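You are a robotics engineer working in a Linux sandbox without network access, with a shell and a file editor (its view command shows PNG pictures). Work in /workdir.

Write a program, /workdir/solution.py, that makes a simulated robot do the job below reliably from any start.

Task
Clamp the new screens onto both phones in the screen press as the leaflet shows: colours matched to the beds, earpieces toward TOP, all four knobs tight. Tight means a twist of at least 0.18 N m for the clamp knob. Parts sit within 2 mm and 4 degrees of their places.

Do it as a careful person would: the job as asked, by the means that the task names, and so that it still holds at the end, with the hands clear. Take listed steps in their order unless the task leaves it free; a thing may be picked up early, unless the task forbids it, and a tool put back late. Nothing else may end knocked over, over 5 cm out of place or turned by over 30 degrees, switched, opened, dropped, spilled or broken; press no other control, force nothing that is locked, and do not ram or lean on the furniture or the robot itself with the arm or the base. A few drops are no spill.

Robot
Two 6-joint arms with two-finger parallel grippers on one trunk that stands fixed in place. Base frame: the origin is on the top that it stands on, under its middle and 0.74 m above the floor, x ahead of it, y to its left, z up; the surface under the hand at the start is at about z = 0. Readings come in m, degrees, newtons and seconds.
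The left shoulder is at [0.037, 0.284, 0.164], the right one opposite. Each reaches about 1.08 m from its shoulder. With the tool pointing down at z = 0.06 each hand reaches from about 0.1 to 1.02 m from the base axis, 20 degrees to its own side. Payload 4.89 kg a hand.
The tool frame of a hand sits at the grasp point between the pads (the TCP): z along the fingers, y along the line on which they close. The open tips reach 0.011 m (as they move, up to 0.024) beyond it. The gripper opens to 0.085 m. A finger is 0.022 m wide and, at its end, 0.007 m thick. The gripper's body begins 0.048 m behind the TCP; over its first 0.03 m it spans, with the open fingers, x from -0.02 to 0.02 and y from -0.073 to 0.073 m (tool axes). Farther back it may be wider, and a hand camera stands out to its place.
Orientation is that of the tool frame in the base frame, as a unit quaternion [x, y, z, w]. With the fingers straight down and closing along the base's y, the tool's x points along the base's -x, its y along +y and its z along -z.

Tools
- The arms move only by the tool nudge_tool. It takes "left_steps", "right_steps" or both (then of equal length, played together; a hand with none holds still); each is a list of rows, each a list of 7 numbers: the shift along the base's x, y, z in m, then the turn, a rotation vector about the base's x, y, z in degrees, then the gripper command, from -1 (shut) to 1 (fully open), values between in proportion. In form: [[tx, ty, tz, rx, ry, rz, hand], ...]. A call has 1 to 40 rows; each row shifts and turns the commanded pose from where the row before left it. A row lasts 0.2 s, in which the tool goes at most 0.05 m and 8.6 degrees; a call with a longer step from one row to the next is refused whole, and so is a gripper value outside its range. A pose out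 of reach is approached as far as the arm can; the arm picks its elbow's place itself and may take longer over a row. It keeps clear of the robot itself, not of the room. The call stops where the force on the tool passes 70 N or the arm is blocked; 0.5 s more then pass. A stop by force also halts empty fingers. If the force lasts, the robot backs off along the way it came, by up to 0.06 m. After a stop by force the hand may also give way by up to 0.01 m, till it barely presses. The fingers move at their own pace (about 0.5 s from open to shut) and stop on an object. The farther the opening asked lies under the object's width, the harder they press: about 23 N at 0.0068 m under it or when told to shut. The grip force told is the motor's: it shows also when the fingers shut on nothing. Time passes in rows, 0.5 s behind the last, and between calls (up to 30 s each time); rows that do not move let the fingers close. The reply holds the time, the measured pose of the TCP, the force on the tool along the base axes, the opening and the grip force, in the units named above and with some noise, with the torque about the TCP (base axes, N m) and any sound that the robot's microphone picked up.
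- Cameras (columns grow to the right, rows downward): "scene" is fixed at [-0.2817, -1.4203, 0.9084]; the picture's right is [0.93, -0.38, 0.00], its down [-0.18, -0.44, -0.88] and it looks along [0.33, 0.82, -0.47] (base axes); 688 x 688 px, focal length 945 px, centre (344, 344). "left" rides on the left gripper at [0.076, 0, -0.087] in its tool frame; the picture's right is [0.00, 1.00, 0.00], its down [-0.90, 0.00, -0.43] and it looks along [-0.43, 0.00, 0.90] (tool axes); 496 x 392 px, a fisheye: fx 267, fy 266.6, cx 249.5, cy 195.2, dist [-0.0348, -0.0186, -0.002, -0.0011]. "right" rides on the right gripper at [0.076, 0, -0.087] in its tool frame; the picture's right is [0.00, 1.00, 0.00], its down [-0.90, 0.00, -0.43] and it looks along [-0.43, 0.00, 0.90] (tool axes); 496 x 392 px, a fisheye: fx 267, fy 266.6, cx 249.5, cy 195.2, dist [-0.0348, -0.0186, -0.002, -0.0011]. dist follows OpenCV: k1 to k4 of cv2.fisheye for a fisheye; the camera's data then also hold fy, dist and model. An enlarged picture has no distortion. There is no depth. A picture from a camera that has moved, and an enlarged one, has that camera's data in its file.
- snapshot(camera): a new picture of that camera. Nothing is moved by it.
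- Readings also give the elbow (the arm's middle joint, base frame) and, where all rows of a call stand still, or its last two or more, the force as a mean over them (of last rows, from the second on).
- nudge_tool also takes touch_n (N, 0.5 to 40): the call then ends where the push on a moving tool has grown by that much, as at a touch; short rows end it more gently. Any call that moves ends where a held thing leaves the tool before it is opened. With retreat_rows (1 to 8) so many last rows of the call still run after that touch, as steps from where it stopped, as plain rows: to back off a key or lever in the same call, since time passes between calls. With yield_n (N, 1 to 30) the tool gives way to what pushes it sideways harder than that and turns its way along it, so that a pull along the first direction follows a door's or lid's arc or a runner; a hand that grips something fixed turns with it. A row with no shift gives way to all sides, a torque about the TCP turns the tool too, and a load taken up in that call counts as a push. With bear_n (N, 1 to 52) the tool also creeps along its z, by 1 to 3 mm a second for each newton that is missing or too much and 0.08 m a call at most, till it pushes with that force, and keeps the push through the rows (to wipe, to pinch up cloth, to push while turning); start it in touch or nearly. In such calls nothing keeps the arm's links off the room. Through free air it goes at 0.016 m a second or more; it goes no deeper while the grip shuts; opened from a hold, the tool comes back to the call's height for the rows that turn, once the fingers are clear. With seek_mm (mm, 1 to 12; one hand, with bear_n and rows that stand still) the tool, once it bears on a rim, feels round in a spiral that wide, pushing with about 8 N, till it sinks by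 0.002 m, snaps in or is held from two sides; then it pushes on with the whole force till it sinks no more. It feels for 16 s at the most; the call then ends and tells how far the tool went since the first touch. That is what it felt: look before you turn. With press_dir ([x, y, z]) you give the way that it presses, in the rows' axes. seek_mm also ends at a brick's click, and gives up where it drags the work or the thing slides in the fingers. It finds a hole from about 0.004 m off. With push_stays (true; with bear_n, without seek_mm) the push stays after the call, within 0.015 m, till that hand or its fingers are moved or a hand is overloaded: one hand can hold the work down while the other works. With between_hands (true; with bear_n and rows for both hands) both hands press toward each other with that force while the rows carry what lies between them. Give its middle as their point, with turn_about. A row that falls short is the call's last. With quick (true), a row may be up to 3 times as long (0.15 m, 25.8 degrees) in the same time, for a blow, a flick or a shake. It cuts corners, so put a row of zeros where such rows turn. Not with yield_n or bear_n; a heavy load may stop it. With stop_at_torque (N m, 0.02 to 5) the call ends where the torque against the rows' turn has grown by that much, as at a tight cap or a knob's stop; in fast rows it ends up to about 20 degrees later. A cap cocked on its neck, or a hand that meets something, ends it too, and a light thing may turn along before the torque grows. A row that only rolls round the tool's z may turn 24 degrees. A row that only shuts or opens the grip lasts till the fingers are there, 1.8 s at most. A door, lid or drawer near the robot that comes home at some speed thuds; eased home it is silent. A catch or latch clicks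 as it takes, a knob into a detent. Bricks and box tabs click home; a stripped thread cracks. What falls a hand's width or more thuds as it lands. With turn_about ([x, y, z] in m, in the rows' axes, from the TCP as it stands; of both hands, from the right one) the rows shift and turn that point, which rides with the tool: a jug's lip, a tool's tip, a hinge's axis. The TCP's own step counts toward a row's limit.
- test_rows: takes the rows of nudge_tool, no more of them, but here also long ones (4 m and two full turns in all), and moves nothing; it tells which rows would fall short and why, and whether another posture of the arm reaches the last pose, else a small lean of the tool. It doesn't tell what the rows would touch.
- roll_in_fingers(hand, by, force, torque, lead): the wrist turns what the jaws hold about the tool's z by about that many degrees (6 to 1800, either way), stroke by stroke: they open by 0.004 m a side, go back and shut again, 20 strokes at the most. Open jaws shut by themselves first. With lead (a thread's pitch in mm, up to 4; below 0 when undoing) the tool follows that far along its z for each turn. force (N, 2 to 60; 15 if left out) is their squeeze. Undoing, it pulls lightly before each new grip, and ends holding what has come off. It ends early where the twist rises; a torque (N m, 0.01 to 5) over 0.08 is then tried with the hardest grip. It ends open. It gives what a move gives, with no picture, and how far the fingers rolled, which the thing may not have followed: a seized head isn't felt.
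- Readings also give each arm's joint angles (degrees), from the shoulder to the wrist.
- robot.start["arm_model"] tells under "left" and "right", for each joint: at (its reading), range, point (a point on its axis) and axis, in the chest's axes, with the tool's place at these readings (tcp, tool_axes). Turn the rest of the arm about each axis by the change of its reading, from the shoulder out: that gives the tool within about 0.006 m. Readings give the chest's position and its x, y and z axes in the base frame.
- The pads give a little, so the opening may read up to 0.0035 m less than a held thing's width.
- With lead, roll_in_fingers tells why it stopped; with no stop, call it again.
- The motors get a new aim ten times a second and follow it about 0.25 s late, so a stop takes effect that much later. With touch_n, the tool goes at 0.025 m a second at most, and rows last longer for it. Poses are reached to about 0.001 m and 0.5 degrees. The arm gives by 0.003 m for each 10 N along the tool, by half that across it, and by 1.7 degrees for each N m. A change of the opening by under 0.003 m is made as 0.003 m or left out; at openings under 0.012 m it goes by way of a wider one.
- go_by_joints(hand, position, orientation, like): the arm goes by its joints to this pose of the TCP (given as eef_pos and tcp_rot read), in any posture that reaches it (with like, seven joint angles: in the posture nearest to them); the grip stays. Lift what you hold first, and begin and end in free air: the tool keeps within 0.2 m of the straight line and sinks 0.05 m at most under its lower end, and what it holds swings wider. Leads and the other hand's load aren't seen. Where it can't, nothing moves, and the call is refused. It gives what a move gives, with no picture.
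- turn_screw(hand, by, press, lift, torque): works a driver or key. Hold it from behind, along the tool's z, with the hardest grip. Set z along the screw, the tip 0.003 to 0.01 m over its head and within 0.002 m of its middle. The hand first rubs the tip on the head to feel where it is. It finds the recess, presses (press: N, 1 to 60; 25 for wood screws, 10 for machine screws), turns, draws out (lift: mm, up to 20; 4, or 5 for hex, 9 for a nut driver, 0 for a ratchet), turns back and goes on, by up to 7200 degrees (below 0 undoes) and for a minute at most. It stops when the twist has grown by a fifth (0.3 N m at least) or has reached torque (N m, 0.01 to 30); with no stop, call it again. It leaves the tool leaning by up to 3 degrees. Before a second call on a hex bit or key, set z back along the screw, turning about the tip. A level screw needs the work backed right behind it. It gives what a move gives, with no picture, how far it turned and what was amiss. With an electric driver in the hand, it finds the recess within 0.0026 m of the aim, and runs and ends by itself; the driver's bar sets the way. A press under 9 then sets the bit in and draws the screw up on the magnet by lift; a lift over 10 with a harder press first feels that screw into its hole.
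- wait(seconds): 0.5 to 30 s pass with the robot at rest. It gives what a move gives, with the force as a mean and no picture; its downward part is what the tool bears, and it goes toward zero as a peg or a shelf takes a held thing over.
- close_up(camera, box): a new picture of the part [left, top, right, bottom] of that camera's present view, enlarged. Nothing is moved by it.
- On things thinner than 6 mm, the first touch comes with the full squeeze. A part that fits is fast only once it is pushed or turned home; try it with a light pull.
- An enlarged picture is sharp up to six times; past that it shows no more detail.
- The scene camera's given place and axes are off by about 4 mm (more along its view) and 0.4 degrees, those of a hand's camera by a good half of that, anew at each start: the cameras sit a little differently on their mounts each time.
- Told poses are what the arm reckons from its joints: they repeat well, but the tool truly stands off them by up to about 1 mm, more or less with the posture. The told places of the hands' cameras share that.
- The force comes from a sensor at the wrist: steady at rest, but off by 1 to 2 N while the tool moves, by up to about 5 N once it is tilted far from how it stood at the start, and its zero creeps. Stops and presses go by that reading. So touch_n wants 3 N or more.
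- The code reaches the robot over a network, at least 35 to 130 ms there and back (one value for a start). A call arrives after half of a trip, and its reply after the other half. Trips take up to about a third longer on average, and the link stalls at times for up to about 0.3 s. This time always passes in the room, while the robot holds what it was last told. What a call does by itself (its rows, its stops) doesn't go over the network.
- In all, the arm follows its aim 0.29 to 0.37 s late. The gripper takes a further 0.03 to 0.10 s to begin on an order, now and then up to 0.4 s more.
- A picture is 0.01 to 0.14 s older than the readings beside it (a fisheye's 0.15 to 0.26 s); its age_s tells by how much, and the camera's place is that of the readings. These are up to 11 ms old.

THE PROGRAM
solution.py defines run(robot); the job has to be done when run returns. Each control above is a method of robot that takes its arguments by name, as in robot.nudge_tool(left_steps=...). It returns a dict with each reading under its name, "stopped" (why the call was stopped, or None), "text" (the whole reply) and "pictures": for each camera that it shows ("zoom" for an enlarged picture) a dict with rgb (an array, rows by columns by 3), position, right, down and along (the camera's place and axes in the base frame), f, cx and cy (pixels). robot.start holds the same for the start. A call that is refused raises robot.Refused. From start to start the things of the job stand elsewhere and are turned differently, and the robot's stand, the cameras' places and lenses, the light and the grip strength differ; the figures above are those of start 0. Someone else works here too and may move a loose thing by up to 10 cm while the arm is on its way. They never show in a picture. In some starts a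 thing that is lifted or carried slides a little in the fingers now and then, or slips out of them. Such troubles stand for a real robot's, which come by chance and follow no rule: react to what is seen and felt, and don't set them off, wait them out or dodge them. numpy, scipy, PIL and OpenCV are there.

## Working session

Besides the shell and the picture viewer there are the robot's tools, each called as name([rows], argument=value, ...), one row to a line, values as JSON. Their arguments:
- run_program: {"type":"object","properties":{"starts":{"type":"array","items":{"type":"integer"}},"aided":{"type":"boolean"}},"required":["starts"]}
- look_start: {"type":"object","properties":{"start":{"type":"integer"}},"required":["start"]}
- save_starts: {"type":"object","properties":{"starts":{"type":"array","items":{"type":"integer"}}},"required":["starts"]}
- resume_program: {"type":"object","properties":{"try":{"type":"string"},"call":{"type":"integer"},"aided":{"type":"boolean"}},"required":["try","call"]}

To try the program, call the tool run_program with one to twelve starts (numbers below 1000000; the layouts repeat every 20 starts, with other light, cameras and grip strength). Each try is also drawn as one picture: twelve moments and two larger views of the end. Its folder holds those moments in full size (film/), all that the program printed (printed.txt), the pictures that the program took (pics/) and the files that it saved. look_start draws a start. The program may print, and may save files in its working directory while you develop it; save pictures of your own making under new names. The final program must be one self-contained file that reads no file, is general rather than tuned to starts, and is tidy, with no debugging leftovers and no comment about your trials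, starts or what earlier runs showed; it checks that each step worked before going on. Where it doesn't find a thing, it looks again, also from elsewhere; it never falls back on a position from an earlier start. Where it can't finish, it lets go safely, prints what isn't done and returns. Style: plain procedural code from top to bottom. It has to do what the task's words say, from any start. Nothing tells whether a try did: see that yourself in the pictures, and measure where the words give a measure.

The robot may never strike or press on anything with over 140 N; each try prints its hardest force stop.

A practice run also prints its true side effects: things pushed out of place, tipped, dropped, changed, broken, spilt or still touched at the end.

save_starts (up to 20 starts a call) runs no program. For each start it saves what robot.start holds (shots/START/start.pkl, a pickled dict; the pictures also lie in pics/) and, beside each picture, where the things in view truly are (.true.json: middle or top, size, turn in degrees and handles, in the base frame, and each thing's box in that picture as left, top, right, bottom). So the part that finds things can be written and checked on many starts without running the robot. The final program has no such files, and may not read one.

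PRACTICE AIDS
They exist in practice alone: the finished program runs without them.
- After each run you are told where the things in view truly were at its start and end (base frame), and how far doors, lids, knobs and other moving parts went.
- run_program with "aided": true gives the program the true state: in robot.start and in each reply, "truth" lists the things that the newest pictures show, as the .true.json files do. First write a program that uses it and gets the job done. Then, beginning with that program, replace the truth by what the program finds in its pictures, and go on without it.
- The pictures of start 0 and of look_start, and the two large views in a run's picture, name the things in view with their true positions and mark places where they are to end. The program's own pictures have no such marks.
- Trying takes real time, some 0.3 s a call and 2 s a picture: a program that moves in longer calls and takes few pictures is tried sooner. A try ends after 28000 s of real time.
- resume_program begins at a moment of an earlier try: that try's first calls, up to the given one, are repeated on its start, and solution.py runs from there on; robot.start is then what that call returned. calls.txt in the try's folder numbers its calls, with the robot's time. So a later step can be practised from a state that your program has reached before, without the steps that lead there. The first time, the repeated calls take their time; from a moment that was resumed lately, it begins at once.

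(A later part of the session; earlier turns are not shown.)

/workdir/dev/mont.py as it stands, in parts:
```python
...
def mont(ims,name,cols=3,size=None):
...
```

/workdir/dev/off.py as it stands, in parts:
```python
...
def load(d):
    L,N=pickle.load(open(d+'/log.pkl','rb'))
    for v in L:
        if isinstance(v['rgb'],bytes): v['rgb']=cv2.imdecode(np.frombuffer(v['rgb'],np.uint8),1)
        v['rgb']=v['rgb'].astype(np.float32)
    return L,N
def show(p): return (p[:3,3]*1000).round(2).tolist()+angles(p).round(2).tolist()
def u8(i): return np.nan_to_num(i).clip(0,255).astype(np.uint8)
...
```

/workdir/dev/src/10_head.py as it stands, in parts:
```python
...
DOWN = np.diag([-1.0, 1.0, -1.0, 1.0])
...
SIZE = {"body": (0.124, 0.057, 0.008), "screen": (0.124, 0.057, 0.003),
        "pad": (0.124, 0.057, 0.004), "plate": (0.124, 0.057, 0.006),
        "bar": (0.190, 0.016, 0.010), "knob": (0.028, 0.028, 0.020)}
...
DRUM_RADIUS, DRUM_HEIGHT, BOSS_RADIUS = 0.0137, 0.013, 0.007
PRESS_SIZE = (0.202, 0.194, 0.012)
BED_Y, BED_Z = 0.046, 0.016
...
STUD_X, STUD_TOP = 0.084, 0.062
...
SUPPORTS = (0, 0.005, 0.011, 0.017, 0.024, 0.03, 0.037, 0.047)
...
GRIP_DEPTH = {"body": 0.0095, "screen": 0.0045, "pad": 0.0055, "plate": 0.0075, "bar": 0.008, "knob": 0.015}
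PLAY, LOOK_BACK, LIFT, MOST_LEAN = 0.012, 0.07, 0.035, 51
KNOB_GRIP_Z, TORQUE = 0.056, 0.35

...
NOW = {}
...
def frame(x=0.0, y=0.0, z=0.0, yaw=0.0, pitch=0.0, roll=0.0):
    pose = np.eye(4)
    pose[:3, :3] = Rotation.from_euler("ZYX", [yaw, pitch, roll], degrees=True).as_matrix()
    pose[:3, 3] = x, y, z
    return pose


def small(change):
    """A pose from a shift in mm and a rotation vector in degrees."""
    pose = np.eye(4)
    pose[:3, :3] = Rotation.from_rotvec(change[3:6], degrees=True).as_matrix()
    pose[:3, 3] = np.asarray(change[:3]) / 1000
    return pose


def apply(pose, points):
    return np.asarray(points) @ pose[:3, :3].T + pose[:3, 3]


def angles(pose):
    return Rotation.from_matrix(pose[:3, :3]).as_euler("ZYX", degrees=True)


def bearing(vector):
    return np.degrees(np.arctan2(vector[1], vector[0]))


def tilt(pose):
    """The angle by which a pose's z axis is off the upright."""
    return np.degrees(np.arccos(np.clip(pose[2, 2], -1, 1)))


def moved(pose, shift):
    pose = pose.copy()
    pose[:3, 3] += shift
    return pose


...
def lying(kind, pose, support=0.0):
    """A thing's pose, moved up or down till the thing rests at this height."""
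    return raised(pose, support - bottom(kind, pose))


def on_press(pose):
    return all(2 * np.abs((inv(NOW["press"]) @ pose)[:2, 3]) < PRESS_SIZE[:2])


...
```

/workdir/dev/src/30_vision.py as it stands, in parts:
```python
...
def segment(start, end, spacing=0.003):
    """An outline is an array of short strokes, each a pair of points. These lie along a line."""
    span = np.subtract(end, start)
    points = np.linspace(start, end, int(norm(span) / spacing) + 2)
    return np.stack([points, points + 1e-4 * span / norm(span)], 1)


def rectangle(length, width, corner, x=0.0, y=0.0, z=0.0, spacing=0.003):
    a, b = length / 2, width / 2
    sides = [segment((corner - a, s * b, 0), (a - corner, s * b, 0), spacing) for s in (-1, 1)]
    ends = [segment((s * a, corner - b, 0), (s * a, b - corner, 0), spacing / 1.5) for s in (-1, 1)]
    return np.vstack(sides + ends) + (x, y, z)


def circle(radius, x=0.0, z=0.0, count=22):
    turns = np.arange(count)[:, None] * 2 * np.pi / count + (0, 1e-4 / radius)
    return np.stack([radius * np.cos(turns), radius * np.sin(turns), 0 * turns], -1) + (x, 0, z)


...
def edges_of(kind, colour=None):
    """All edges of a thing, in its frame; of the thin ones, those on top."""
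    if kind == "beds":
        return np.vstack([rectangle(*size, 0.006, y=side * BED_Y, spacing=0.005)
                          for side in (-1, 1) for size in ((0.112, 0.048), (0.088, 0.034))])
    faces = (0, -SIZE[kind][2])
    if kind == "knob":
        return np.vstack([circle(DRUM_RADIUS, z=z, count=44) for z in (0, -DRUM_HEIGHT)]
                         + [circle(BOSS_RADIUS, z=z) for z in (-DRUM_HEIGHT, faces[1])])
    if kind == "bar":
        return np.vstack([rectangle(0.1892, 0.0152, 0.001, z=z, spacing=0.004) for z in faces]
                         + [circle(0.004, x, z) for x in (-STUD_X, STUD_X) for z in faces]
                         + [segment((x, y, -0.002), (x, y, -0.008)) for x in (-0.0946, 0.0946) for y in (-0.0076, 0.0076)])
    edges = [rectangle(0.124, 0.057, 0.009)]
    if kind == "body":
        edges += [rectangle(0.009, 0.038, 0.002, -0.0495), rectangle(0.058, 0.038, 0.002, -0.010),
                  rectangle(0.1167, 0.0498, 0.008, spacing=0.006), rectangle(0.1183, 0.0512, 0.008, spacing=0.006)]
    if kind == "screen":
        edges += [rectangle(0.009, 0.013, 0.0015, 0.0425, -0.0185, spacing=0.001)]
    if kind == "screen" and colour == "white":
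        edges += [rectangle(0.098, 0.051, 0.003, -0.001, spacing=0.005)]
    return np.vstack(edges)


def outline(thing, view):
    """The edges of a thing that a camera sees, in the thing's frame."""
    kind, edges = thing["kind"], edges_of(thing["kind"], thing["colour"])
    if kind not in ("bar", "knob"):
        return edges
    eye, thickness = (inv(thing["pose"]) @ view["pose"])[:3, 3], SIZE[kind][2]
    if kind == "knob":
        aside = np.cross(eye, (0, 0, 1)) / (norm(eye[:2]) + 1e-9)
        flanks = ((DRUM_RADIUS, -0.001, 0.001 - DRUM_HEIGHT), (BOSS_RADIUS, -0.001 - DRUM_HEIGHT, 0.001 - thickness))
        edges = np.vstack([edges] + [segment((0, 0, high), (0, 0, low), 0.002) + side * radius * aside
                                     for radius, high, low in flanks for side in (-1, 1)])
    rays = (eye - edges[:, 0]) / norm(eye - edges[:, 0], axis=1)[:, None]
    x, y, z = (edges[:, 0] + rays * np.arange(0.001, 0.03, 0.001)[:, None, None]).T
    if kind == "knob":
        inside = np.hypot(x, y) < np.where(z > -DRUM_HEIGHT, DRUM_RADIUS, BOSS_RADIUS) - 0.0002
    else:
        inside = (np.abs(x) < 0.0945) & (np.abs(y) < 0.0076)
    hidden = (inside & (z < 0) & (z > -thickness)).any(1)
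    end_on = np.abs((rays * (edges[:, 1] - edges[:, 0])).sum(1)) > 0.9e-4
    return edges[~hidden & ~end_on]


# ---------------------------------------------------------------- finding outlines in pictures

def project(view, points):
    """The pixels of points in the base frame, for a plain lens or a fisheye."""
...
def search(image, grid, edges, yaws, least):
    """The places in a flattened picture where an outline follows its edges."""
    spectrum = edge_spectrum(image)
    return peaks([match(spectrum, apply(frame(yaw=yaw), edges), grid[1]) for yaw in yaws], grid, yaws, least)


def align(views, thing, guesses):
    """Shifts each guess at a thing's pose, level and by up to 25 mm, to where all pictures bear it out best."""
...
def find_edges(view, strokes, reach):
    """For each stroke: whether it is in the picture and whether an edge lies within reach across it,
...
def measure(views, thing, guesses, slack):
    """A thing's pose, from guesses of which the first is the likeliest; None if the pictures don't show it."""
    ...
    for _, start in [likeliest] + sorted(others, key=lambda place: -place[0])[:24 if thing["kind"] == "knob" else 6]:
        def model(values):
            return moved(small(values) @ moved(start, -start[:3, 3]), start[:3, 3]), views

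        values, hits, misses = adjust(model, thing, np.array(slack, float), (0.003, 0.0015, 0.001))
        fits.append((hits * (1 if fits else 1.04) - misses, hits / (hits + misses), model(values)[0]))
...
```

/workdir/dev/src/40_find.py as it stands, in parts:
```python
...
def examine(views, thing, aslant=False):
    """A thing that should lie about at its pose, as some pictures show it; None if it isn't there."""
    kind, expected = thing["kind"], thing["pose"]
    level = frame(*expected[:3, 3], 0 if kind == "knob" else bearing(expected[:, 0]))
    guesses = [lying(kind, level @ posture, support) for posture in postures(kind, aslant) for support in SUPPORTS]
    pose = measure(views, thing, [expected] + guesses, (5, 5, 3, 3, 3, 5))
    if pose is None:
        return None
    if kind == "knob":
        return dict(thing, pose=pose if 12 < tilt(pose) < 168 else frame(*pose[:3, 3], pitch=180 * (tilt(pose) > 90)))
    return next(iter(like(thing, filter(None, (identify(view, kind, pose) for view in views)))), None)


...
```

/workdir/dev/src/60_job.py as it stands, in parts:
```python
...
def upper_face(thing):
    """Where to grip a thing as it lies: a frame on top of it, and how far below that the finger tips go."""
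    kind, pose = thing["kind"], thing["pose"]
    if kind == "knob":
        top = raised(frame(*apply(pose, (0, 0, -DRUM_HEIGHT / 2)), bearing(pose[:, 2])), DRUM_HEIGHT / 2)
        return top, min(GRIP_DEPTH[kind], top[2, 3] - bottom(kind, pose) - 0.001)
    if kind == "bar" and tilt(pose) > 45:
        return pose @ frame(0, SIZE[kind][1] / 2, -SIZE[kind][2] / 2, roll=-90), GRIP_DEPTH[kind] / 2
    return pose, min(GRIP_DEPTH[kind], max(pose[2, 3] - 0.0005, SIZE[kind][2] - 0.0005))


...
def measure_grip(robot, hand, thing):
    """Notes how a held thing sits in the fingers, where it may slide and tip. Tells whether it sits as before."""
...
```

View /workdir/pics/barm.png

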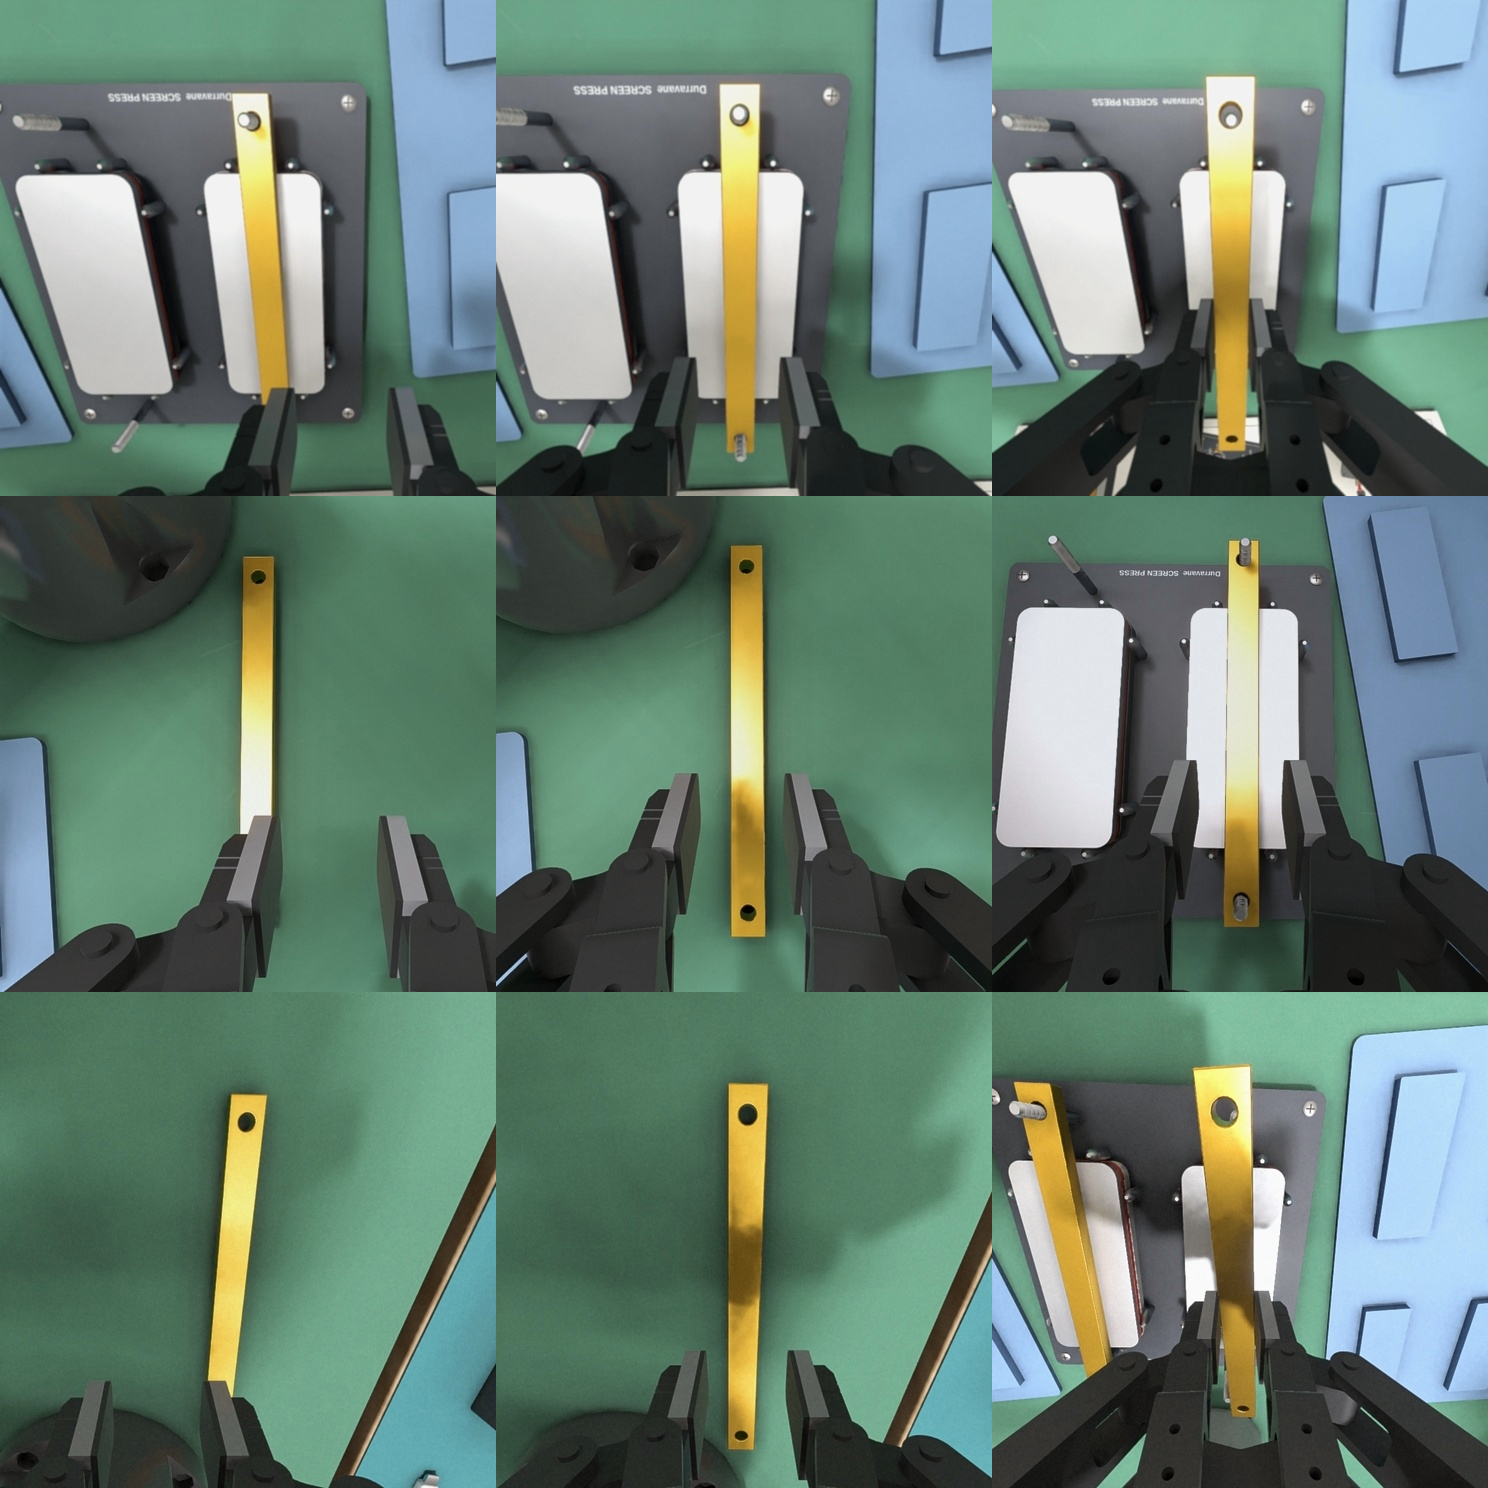

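```bash
cd /workdir && python3 - <<'EOF'
import re
p='dev/src/30_vision.py'; s=open(p).read()
old=s[s.index('    faces = (0, -SIZE[kind][2])\n'):s.index('    edges = [rectangle(0.124, 0.057, 0.009)]')]
new='''    if kind == "knob":
        return np.vstack([circle(DRUM_RADIUS, z=z, count=44) for z in (0, -DRUM_HEIGHT)]
                         + [circle(BOSS_RADIUS, z=z) for z in (-DRUM_HEIGHT, -SIZE[kind][2])])
    if kind == "bar":
        return np.vstack([rectangle(0.1892, 0.0152, 0.001, spacing=0.004), circle(0.004, -STUD_X), circle(0.004, STUD_X)])
'''
s=s.replace(old,new).replace('"""All edges of a thing, in its frame; of the thin ones, those on top."""','"""The edges on top of a thing, in its frame; of a knob, all of them."""')
old=s[s.index('def outline('):s.index('# ---------------------------------------------------------------- finding outlines')]
new='''def outline(thing, view):
    """The edges of a thing that a camera sees, in the thing's frame."""
    kind, edges = thing["kind"], edges_of(thing["kind"], thing["colour"])
    if kind == "bar" and tilt(thing["pose"]) > 45:
        return apply(BAR_FLANK, rectangle(0.1892, 0.0092, 0.001, spacing=0.004))
    if kind != "knob":
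        return edges
    eye, height = (inv(thing["pose"]) @ view["pose"])[:3, 3], SIZE[kind][2]
    aside = np.cross(eye, (0, 0, 1)) / (norm(eye[:2]) + 1e-9)
    flanks = ((DRUM_RADIUS, -0.001, 0.001 - DRUM_HEIGHT), (BOSS_RADIUS, -0.001 - DRUM_HEIGHT, 0.001 - height))
    edges = np.vstack([edges] + [segment((0, 0, high), (0, 0, low), 0.002) + side * radius * aside
                                 for radius, high, low in flanks for side in (-1, 1)])
    rays = (eye - edges[:, 0]) / norm(eye - edges[:, 0], axis=1)[:, None]
    x, y, z = (edges[:, 0] + rays * np.arange(0.001, 0.03, 0.001)[:, None, None]).T
    inside = np.hypot(x, y) < np.where(z > -DRUM_HEIGHT, DRUM_RADIUS, BOSS_RADIUS) - 0.0002
    hidden = (inside & (z < 0) & (z > -height)).any(1)
    end_on = np.abs((rays * (edges[:, 1] - edges[:, 0])).sum(1)) > 0.9e-4
    return edges[~hidden & ~end_on]


'''
s=s.replace(old,new)
s=s.replace('''        def model(values):
            return moved(small(values) @ moved(start, -start[:3, 3]), start[:3, 3]), views
''','''        def model(values):
            pivot = levelled(thing["kind"], start)
            return pivot @ small(values) @ inv(pivot) @ start, views
''')
open(p,'w').write(s)
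p='dev/src/10_head.py'; s=open(p).read()
s=s.replace('''def on_press(''','''def levelled(kind, pose):
    """A thing's pose without its tilt."""
    return frame(*pose[:3, 3], 0 if kind == "knob" else bearing(pose[:, 0]))


def on_press(''')
s=s.replace('''PRESS_SIZE =''','''BAR_FLANK = np.array([[1, 0, 0, 0], [0, 0, 1, 0.008], [0, -1, 0, -0.005], [0, 0, 0, 1]])
PRESS_SIZE =''')
s=s.replace('KNOB_GRIP_Z, TORQUE = 0.056, 0.35','KNOB_GRIP_Z, TORQUE = 0.056, 0.27')
open(p,'w').write(s)
p='dev/src/40_find.py'; s=open(p).read()
s=s.replace('''    level = frame(*expected[:3, 3], 0 if kind == "knob" else bearing(expected[:, 0]))
    guesses = [lying(kind, level @ posture, support) for posture in postures(kind, aslant) for support in SUPPORTS]
    pose = measure(views, thing, [expected] + guesses, (5, 5, 3, 3, 3, 5))
''','''    guesses = [lying(kind, levelled(kind, expected) @ posture, support)
               for posture in postures(kind, aslant) for support in SUPPORTS]
    pose = measure(views, thing, [expected] + guesses, (5, 5, 3, 0.1 if kind == "bar" else 3, 3, 5))
''')
open(p,'w').write(s)
p='dev/src/60_job.py'; s=open(p).read()
s=s.replace('return pose @ frame(0, SIZE[kind][1] / 2, -SIZE[kind][2] / 2, roll=-90), GRIP_DEPTH[kind] / 2','return pose @ BAR_FLANK, GRIP_DEPTH[kind] / 2')
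open(p,'w').write(s)
EOF
cat > dev/t21.py <<'EOF'
exec(open('/workdir/dev/off.py').read())
import re
print(np.abs(BAR_FLANK-frame(0,.008,-.005,roll=-90)).max())
sh=[]
_a=adjust
def adjust(*a):
    r=_a(*a); sh.append((int(r[1]-r[2]),round(r[1]/(r[1]+r[2]),2))); return r
def P(s):
    v=[float(x) for x in s.split()]; return frame(*np.array(v[:3])/1000,*v[3:])
for d in sys.argv[1:]:
    L,N=load(d); NOW.update(N); kind=None
    for l in open(d+'/dbg.txt'):
        if 'CHOOSE' in l: kind=l.split()[3]
        m=re.search(r"sight v(\d+) \('\[([^]]*)\]",l)
        if m and kind=='bar':
            i=int(m[1]); p=P(m[2]); p=frame(*p[:3,3],*angles(p)[:1])
            sh.clear()
            r=examine(L[i-1:i+1],dict(kind='bar',colour=None,pose=p))
            print(i, r and np.round(show(r['pose']),1), sh[0], max(sh)); last=r
        m=re.search(r"grip v(\d+)",l)
        if m and kind=='bar':
            v=L[int(m[1])]; NOW['span']=.016; NOW['grip']=DOWN@frame(z=-0.016); 
            mh=re.findall(r"\('(?:left|right)', '\[([^]]*)\]",cho)
            hold=P(mh[0])@DOWN; NOW['grip']=inv(hold); g=NOW['grip']
            look_at=lambda *a: v; tool=lambda h: v['tool']; sh.clear()
            r=measure_grip(None,v['hand'],dict(kind='bar',colour=None))
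            print('     grip',m[1],r,'UNSEEN' if g is NOW['grip'] else np.round(show(inv(g)@NOW['grip']),1),sh[0],max(sh))
        if 'CHOOSE' in l: cho=l
EOF
python3 dev/t21.py runs/022_start132 runs/022_start123 | cut -c1-110
```

```text
2.220446049250313e-16
84 [255.5 525.6  10.  118.4  -0.7  -0. ] (166, np.float64(0.77)) (168, np.float64(0.78))
     grip 85 True [ 0.2 -0.   0.6  0.5  1.3  0.1] (60, np.float64(0.7)) (60, np.float64(0.7))
87 [217.5  81.6  47.1 180.    0.6   0. ] (138, np.float64(0.73)) (140, np.float64(0.73))
89 [217.5  81.6  46.3 179.9  -0.6   0. ] (170, np.float64(0.78)) (174, np.float64(0.79))
     grip 90 True [-0.5  0.1 -0.3  0.2 -0.6 -0. ] (142, np.float64(0.97)) (142, np.float64(0.97))
92 [218.2  80.6  45.4 180.    0.1   0. ] (158, np.float64(0.76)) (158, np.float64(0.76))
94 [218.3  81.1  47.2 180.    0.3   0. ] (114, np.float64(0.69)) (130, np.float64(0.71))
     grip 95 True [-0.3  0.2  0.6 -0.   0.4 -0. ] (64, np.float64(0.71)) (64, np.float64(0.71))
97 [ 217.7   80.8   47.1 -180.     0.9    0. ] (106, np.float64(0.67)) (144, np.float64(0.74))
99 [217.8  80.6  45.8 180.   -0.1   0. ] (136, np.float64(0.72)) (138, np.float64(0.73))
101 [ 217.8   81.    45.7 -179.9   -0.1    0. ] (120, np.float64(0.7)) (120, np.float64(0.7))
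     grip 102 True [-0.1  0.1  1.5 -0.   0.2 -0. ] (52, np.float64(0.68)) (55, np.float64(0.7))
104 [217.5  80.6  45.6 180.    0.4   0. ] (106, np.float64(0.67)) (106, np.float64(0.67))
106 [ 217.6   81.    46.7 -179.9    1.2    0. ] (142, np.float64(0.73)) (146, np.float64(0.74))
     grip 107 True [-0.1  0.1  0.4 -0.  -0.4 -0. ] (62, np.float64(0.7)) (62, np.float64(0.7))
109 [ 218.2   80.9   47.2 -180.     0.7   -0. ] (142, np.float64(0.73)) (148, np.float64(0.74))
111 [ 219.6 -469.2   10.1    9.    -0.7   -0. ] (214, np.float64(0.85)) (214, np.float64(0.85))
     grip 112 True UNSEEN (-78, np.float64(0.24)) (14, np.float64(0.55))
     grip 113 True UNSEEN (-60, np.float64(0.3)) (-58, np.float64(0.31))
     grip 114 True UNSEEN (-62, np.float64(0.3)) (-36, np.float64(0.38))
120 [219.6 -11.8  46.8  14.3   0.4  -0. ] (128, np.float64(0.71)) (136, np.float64(0.72))
     grip 121 True [-0.1  0.4 -0.3 -0.2  0.1  0. ] (122, np.float64(0.9)) (122, np.float64(0.9))
123 [217.8 -11.5  46.6  -0.2   0.1  -0. ] (170, np.float64(0.78)) (172, np.float64(0.78))
125 [217.6 -11.7  46.3  -0.1  -0.1  -0. ] (166, np.float64(0.77)) (172, np.float64(0.78))
     grip 126 True [-0.2  0.2  0.7 -0.   0.5  0.1] (112, np.float64(0.87)) (114, np.float64(0.88))
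128 [218.1 -11.5  46.3  -0.2  -0.2  -0. ] (158, np.float64(0.76)) (160, np.float64(0.76))
130 [218.2 -11.5  46.2  -0.1  -0.1  -0. ] (176, np.float64(0.79)) (176, np.float64(0.79))
     grip 131 True [ 0.3  0.2  0.7 -0.1  0.5  0.1] (114, np.float64(0.88)) (114, np.float64(0.88))
133 [218.1 -10.9  46.2  -0.2   0.2  -0. ] (150, np.float64(0.75)) (162, np.float64(0.77))
135 [218.2 -10.7  46.5  -0.1  -0.4  -0. ] (168, np.float64(0.78)) (168, np.float64(0.78))
137 [218.1 -10.7  46.   -0.1  -0.3  -0. ] (150, np.float64(0.75)) (160, np.float64(0.76))
     grip 138 True [ 0.2  0.1  2.  -0.8 -0.8  0.1] (34, np.float64(0.61)) (34, np.float64(0.61))
140 [217.6 -11.5  45.8  -0.   -0.6  -0. ] (80, np.float64(0.63)) (82, np.float64(0.63))
142 [217.8 -11.5  50.3   0.    1.2  -0. ] (146, np.float64(0.74)) (146, np.float64(0.74))
77 [483.1 367.9  13.6  72.   -1.9  -0. ] (180, np.float64(0.8)) (180, np.float64(0.8))
79 [491.  364.9  10.6  73.3  -0.8  -0. ] (184, np.float64(0.8)) (184, np.float64(0.8))
     grip 80 True [-0.3 -0.4 -0.2  0.1  0.2  0.1] (130, np.float64(0.93)) (134, np.float64(0.94))
82 [268.9  31.4  46.8   0.1  -1.   -0. ] (126, np.float64(0.71)) (136, np.float64(0.72))
84 [ 282.8 -462.6   10.1   93.3   -0.6    0. ] (224, np.float64(0.87)) (224, np.float64(0.87))
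     grip 85 True [-0.1  0.   2.  -0.1  1.9 -0.1] (34, np.float64(0.61)) (34, np.float64(0.61))
87 [ 267.3  -61.2   47.5 -179.8    0.6    0. ] (38, np.float64(0.56)) (90, np.float64(0.65))
89 [ 267.3  -61.3   46.4 -179.8   -0.2    0. ] (144, np.float64(0.74)) (146, np.float64(0.74))
     grip 90 True [ 0.5 -0.   0.3  0.1 -0.8 -0. ] (132, np.float64(0.93)) (132, np.float64(0.93))
92 [268.1 -61.   46.4 179.6  -0.2   0. ] (112, np.float64(0.68)) (122, np.float64(0.7))
94 [267.9 -61.   46.2 179.6  -0.    0. ] (176, np.float64(0.79)) (176, np.float64(0.79))
96 [267.9 -60.6  46.5 179.7   0.2   0. ] (148, np.float64(0.74)) (148, np.float64(0.74))
     grip 97 True [ 0.3 -0.   1.3 -0.2  0.8 -0. ] (58, np.float64(0.7)) (58, np.float64(0.7))
99 [ 267.2  -61.    46.5 -179.7    0.7    0. ] (84, np.float64(0.64)) (90, np.float64(0.65))
101 [ 267.3  -60.9   51.8 -179.7   -2.1    0. ] (92, np.float64(0.65)) (132, np.float64(0.72))
     grip 102 True [-0.2  0.1 -0.8 -0.1 -0.5 -0.1] (140, np.float64(0.96)) (140, np.float64(0.96))
104 [ 267.4  -60.7   46.8 -179.8    0.5   -0. ] (110, np.float64(0.68)) (110, np.float64(0.68))
```

```bash
cd /workdir && cat > dev/t22.py <<'EOF'
exec(open('/workdir/dev/off.py').read())
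import re
def P(s):
    v=[float(x) for x in s.split()]; return frame(*np.array(v[:3])/1000,*v[3:])
cases=[]
for d in ('runs/022_start121','runs/022_start123','runs/022_start126','runs/022_start132'):
    L,N=load(d); kind=None
    for l in open(d+'/dbg.txt'):
        if 'CHOOSE' in l: kind=l.split()[3]
        m=re.search(r"sight v(\d+) \('\[([^]]*)\]",l)
        if m and kind=='bar':
            i=int(m[1]); p=P(m[2]); z=0.047 if p[2,3]>.03 else .01
            cases.append((L[i-1:i+1],frame(*p[:2,3],z,*angles(p)[:1])))
cases=cases[::2]
def ev(E):
    global outline
    outline=lambda t,v:E
    out=[]
    for views,p in cases:
        model=lambda x:(p@small(x),views)
        x,h,m=adjust(model,{},np.array([5,5,3,.1,3,5.]),(0.003,0.0015,0.001))
        out.append([h/(h+m),x[2],x[4],p[2,3]>.03])
    o=np.array(out); k=o[:,3]>0
    return f'press share {o[k,0].mean():.2f} min {o[k,0].min():.2f} z {o[k,1].mean():.2f}+-{o[k,1].std():.2f} pitch {o[k,2].mean():.2f}+-{o[k,2].std():.2f} | mat share {o[~k,0].mean():.2f} z {o[~k,1].mean():.2f}+-{o[~k,1].std():.2f} pitch {o[~k,2].mean():.2f}+-{o[~k,2].std():.2f}'
for l,w in ((189.2,15.2),(189.6,15.6),(190,16),(190,16.3)):
    for r in (0,3.7,4,4.3):
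        E=np.vstack([rectangle(l/1000,w/1000,.001,spacing=.004)]+[circle(r/1000,x) for x in (-STUD_X,STUD_X) if r])
        print(l,w,r,ev(E))
EOF
python3 dev/t22.py
```

```text
189.2 15.2 0 press share 0.78 min 0.60 z 0.45+-0.98 pitch -0.05+-0.55 | mat share 0.81 z 0.80+-0.36 pitch 0.22+-0.81
189.2 15.2 3.7 press share 0.70 min 0.58 z -0.02+-0.81 pitch -0.20+-0.54 | mat share 0.78 z 0.47+-0.55 pitch 0.37+-0.62
189.2 15.2 4 press share 0.73 min 0.61 z -0.12+-0.68 pitch -0.08+-0.42 | mat share 0.76 z 0.64+-0.41 pitch 0.35+-0.71
189.2 15.2 4.3 press share 0.72 min 0.59 z 0.08+-0.69 pitch -0.13+-0.52 | mat share 0.65 z 0.81+-0.34 pitch 0.24+-0.90
189.6 15.6 0 press share 0.84 min 0.65 z -0.37+-0.84 pitch 0.06+-0.63 | mat share 0.87 z 0.19+-0.43 pitch 0.12+-0.43
189.6 15.6 3.7 press share 0.75 min 0.65 z -0.56+-0.80 pitch -0.07+-0.50 | mat share 0.82 z 0.09+-0.48 pitch 0.23+-0.38
189.6 15.6 4 press share 0.79 min 0.62 z -0.60+-0.70 pitch -0.04+-0.44 | mat share 0.80 z 0.15+-0.46 pitch 0.16+-0.36
189.6 15.6 4.3 press share 0.77 min 0.65 z -0.45+-0.66 pitch -0.05+-0.59 | mat share 0.71 z 0.21+-0.40 pitch 0.07+-0.44
190 16 0 press share 0.82 min 0.67 z -1.01+-0.74 pitch 0.01+-0.50 | mat share 0.84 z -0.60+-0.33 pitch -0.00+-0.27
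190 16 3.7 press share 0.74 min 0.64 z -1.07+-0.73 pitch -0.05+-0.47 | mat share 0.80 z -0.49+-0.30 pitch 0.04+-0.29
190 16 4 press share 0.78 min 0.67 z -1.00+-0.70 pitch -0.02+-0.53 | mat share 0.79 z -0.58+-0.37 pitch 0.07+-0.25
190 16 4.3 press share 0.75 min 0.65 z -0.95+-0.60 pitch -0.00+-0.60 | mat share 0.68 z -0.62+-0.34 pitch -0.04+-0.23
190 16.3 0 press share 0.77 min 0.61 z -1.58+-0.61 pitch -0.01+-0.49 | mat share 0.75 z -1.12+-0.33 pitch -0.08+-0.54
190 16.3 3.7 press share 0.70 min 0.56 z -1.54+-0.59 pitch -0.05+-0.49 | mat share 0.73 z -0.92+-0.31 pitch -0.06+-0.54
190 16.3 4 press share 0.74 min 0.63 z -1.43+-0.59 pitch -0.03+-0.63 | mat share 0.70 z -1.08+-0.32 pitch -0.03+-0.56
190 16.3 4.3 press share 0.72 min 0.59 z -1.36+-0.55 pitch -0.02+-0.70 | mat share 0.63 z -1.18+-0.35 pitch -0.12+-0.45
```

```bash
cd /workdir && sed -i 's/rectangle(0.1892, 0.0152, 0.001, spacing=0.004)/rectangle(0.1896, 0.0156, 0.001, spacing=0.004)/; s/rectangle(0.1892, 0.0092, 0.001, spacing=0.004)/rectangle(0.1896, 0.0096, 0.001, spacing=0.004)/' dev/src/30_vision.py && cat > dev/t23.py <<'EOF'
exec(open('/workdir/dev/off.py').read())
ims=[]
th=dict(kind='bar',colour=None)
for d,idx in (('132',(85,112,114,138)),('123',(85,97))):
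    L,N=load('runs/022_start'+d)
    for i in idx:
        v=L[i]; view=dict(v,pose=DOWN@inv(v['tool'])@v['pose'])
        best=None
        for yaw in (0,-3,3):
          for pitch in (0,-6,6,-15,15):
            p=frame(0,0,-0.016,yaw,pitch)
            p=align([view],th,[p])[0][1]
            model=lambda x:(p@small(x),[view])
            x,h,m=adjust(model,th,np.array([5,3,5,.1,5,5.]),(0.003,0.0015,0.001))
            if best is None or h-m>best[0]: best=(h-m,h/(h+m),model(x)[0])
        pose=best[2]; print(d,i,best[:2],np.round(show(pose),1))
        E=outline(dict(th,pose=pose),view)
        shown,good,pix,nor=find_edges(view,apply(pose,E),0.001)
        res=((project(view,apply(pose,E[:,0]))-pix)*nor).sum(1)
        im=cv2.resize(u8(v['rgb']),None,fx=2,fy=2,interpolation=cv2.INTER_CUBIC)
        for q,g,r in zip(project(view,apply(pose,E[:,0])),good,res):
            cv2.circle(im,(int(q[0]*2+.5),int(q[1]*2+.5)),2,(0,0,255) if g and abs(r)<.5 else (255,0,255) if g else (255,0,0),-1)
        ims.append(im[100:950,380:600])
mont(ims,'barm',6)
EOF
python3 dev/t23.py
```

```text
132 85 (np.int64(62), np.float64(0.7012987012987013)) [  5.9   0.  -18.2   0.5 -16.8  -0.1]
132 112 (np.int64(84), np.float64(0.7727272727272727)) [  1.8   0.4 -15.6   2.8   7.9  -0. ]
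132 114 (np.int64(-24), np.float64(0.42207792207792205)) [  3.5  11.1 -13.1  -0.3   1.1  -0. ]
132 138 (np.int64(52), np.float64(0.6688311688311688)) [  5.8   0.1 -15.6  -0.8 -16.4  -0.6]
123 85 (np.int64(52), np.float64(0.6688311688311688)) [  5.8  -0.  -16.   -0.1 -17.5   0. ]
123 97 (np.int64(42), np.float64(0.6363636363636364)) [  5.8   0.  -18.5  -0.2 -29.6   0.1]
```

View /workdir/pics/barm.png

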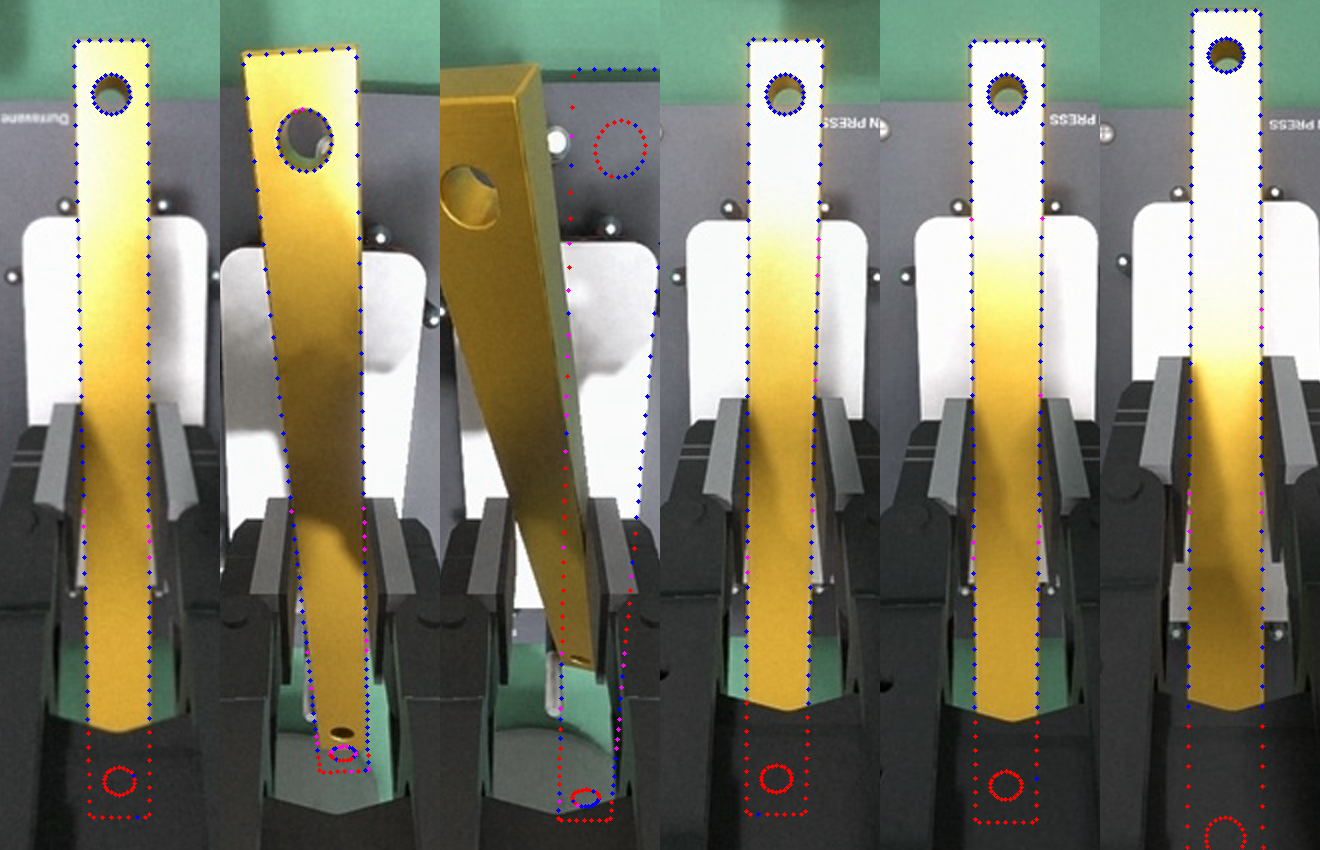

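```bash
cd /workdir && awk '{c=substr($2,2)+0; if (c>=232 && c<=262) print}' runs/022_start132/dbg.txt | cut -c1-250; awk '{c=substr($2,2)+0; if (c>=434 && c<=454) print}' runs/022_start123/dbg.txt | cut -c1-250; cat > dev/t20.py <<'EOF'
exec(open('/workdir/dev/off.py').read())
ims=[]
for d,idx in (('123',(76,77,79)),('132',(49,155,156))):
    L,N=load('runs/022_start'+d)
    for i in idx:
        ims.append(u8(L[i]['rgb']))
mont(ims,'barm',3,420)
EOF
python3 dev/t20.py
```

```text
 355.3 #232 CHOOSE screen white [122.8 276.9 16.0 8.0 0.0 0.0] ('right', '[21.0 0.0 17.2 0.0 15.0 -0.0]', '[218.0 80.8 26.6 0.1 0.0 0.0]') cpu 19
 368.9 #238  sight v49 ('[120.6 283.9 12.8 8.3 -0.2 -0.4]', 'rel', '[-1.3 7.2 -3.2 0.3 -0.2 -0.4]') ((372, 0.9), (372, 0.9))
 371.8 #241    test: right hand would fall short: row 6, 7, 8, 9, 10 (row 6: the arm would meet the robot's body; short by 0.004 m and 0.0 degrees; no clear posture reaches the last pose from
 371.8 #241  pick False 0.0691
 371.8 #242    test: right hand would fall short: row 14, 15, 16, 17, 18, 19, 20 (row 14: the arm would meet the robot's body; short by 0.007 m and 0.0 degrees; no clear posture reaches the l
 371.8 #243    test: right hand would fall short: row 7, 8, 9, 10, 11, 12, 13, 14 (row 7: the arm would meet the robot's body; short by 0.008 m and 0.0 degrees; no clear posture reaches the l
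 371.8 #244    test: right hand would fall short: row 16, 17, 18, 19 (row 16: the arm would meet the robot's body; short by 0.007 m and 0.0 degrees; no clear posture reaches the last pose fro
 371.8 #245    test: right hand would fall short: row 17, 18, 19, 20 (row 17: the arm would meet the robot's body; short by 0.029 m and 0.0 degrees; no clear posture reaches the last pose fro
 371.8 #246    test: right hand would fall short: row 15, 16, 17, 18, 19, 20 (row 15: the arm would meet the robot's body; short by 0.004 m and 0.0 degrees; no clear posture reaches the last 
 371.8 #247    test: right hand would fall short: row 9, 10, 11, 12, 13, 14 (row 9: the arm would meet the robot's body; short by 0.004 m and 0.0 degrees; no clear posture reaches the last po
 371.8 #248    test: right hand would fall short: row 15, 16, 17, 18, 19, 20 (row 15: the arm would meet the robot's body; short by 0.004 m and 0.0 degrees; no clear posture reaches the last 
 371.8 #249    test: right hand would fall short: row 7, 8, 9, 10, 11, 12, 13, 14 (row 7: the arm would meet the robot's body; short by 0.017 m and 0.0 degrees; no clear posture reaches the l
 371.8 #250    test: right hand would fall short: row 17, 18, 19 (row 17: the arm would meet the robot's body; short by 0.011 m and 0.0 degrees; no clear posture reaches the last pose from he
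 371.8 #251    test: right hand would fall short: row 17, 18, 19, 20 (row 17: the arm would meet the robot's body; short by 0.019 m and 0.0 degrees; no clear posture reaches the last pose fro
 371.8 #252    test: right hand would fall short: row 18, 19, 20 (row 18: the arm would meet the robot's body; short by 0.006 m and 0.0 degrees; no clear posture reaches the last pose from he
 371.8 #253    test: right hand would fall short: row 18, 19, 20 (row 18: the arm would meet the robot's body; short by 0.008 m and 0.0 degrees; no clear posture reaches the last pose from he
 371.8 #254    test: right hand would fall short: row 17, 18, 19 (row 17: the arm would meet the robot's body; short by 0.005 m and 0.0 degrees; no clear posture reaches the last pose from he
 371.8 #255    test: right hand would fall short: row 12, 13, 14, 15, 16, 17 (row 12: the arm would meet the robot's body; short by 0.018 m and 0.0 degrees; no clear posture reaches the last 
 371.8 #256    test: right hand would fall short: row 24, 25, 26 (row 24: the arm would meet the robot's body; short by 0.004 m and 0.0 degrees; no clear posture reaches the last pose from he
 371.8 #257    test: right hand would fall short: row 18, 19, 20 (row 18: the arm would meet the robot's body; short by 0.004 m and 0.0 degrees; no clear posture reaches the last pose from he
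 371.8 #258    test: right hand would fall short: row 17, 18, 19, 20 (row 17: the arm would meet the robot's body; short by 0.02 m and 0.0 degrees; no clear posture reaches the last pose from
 371.8 #259    test: right hand would fall short: row 19, 20 (row 19: the arm would meet the robot's body; short by 0.008 m and 0.0 degrees; no clear posture reaches the last pose from here; 
 371.8 #260    test: right hand would fall short: row 19, 20 (row 19: the arm would meet the robot's body; short by 0.004 m and 0.0 degrees; no clear posture reaches the last pose from here; 
 371.8 #262 CHOOSE screen white [120.6 283.9 12.8 8.3 -0.2 -0.4] ('right', '[25.8 0.0 17.9 0.0 30.0 0.0]', '[218.0 80.8 26.6 0.1 0.0 0.0]') cpu 21
 675.3 #434 CHOOSE bar None [481.2 368.1 10.0 72.0 0.0 0.0] ('left', '[0.0 0.0 16.1 -0.0 0.0 0.0]', '[268.2 31.3 46.6 0.0 0.0 0.0]') cpu 28
 686.1 #440  sight v77 ('[483.1 367.9 13.9 71.9 -1.8 -4.9]', 'rel', '[0.4 -1.9 3.9 -0.1 -1.8 -4.9]') ((178, 0.72), (216, 0.76))
 699.1 #449     nudge_tool {'touch_n': 5} [0.4816, 0.3674, 0.0303] 0.028 [-0.3, -1.0, 0.6] 
 700.9 #450     nudge_tool {} [0.4812, 0.3674, 0.0336] 0.0 [-0.5, -0.7, 1.7] stopped in row 3 (left hand): the held thing left the tool; the commanded pose is now the measured one | 
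 704.2 #452  pick False 0.028
 704.2 #454 CHOOSE bar None [483.1 367.9 13.9 71.9 -1.8 -4.9] ('left', '[0.0 -0.0 16.1 180.0 0.0 0.0]', '[268.2 31.3 46.6 0.0 0.0 0.0]') cpu 29
```

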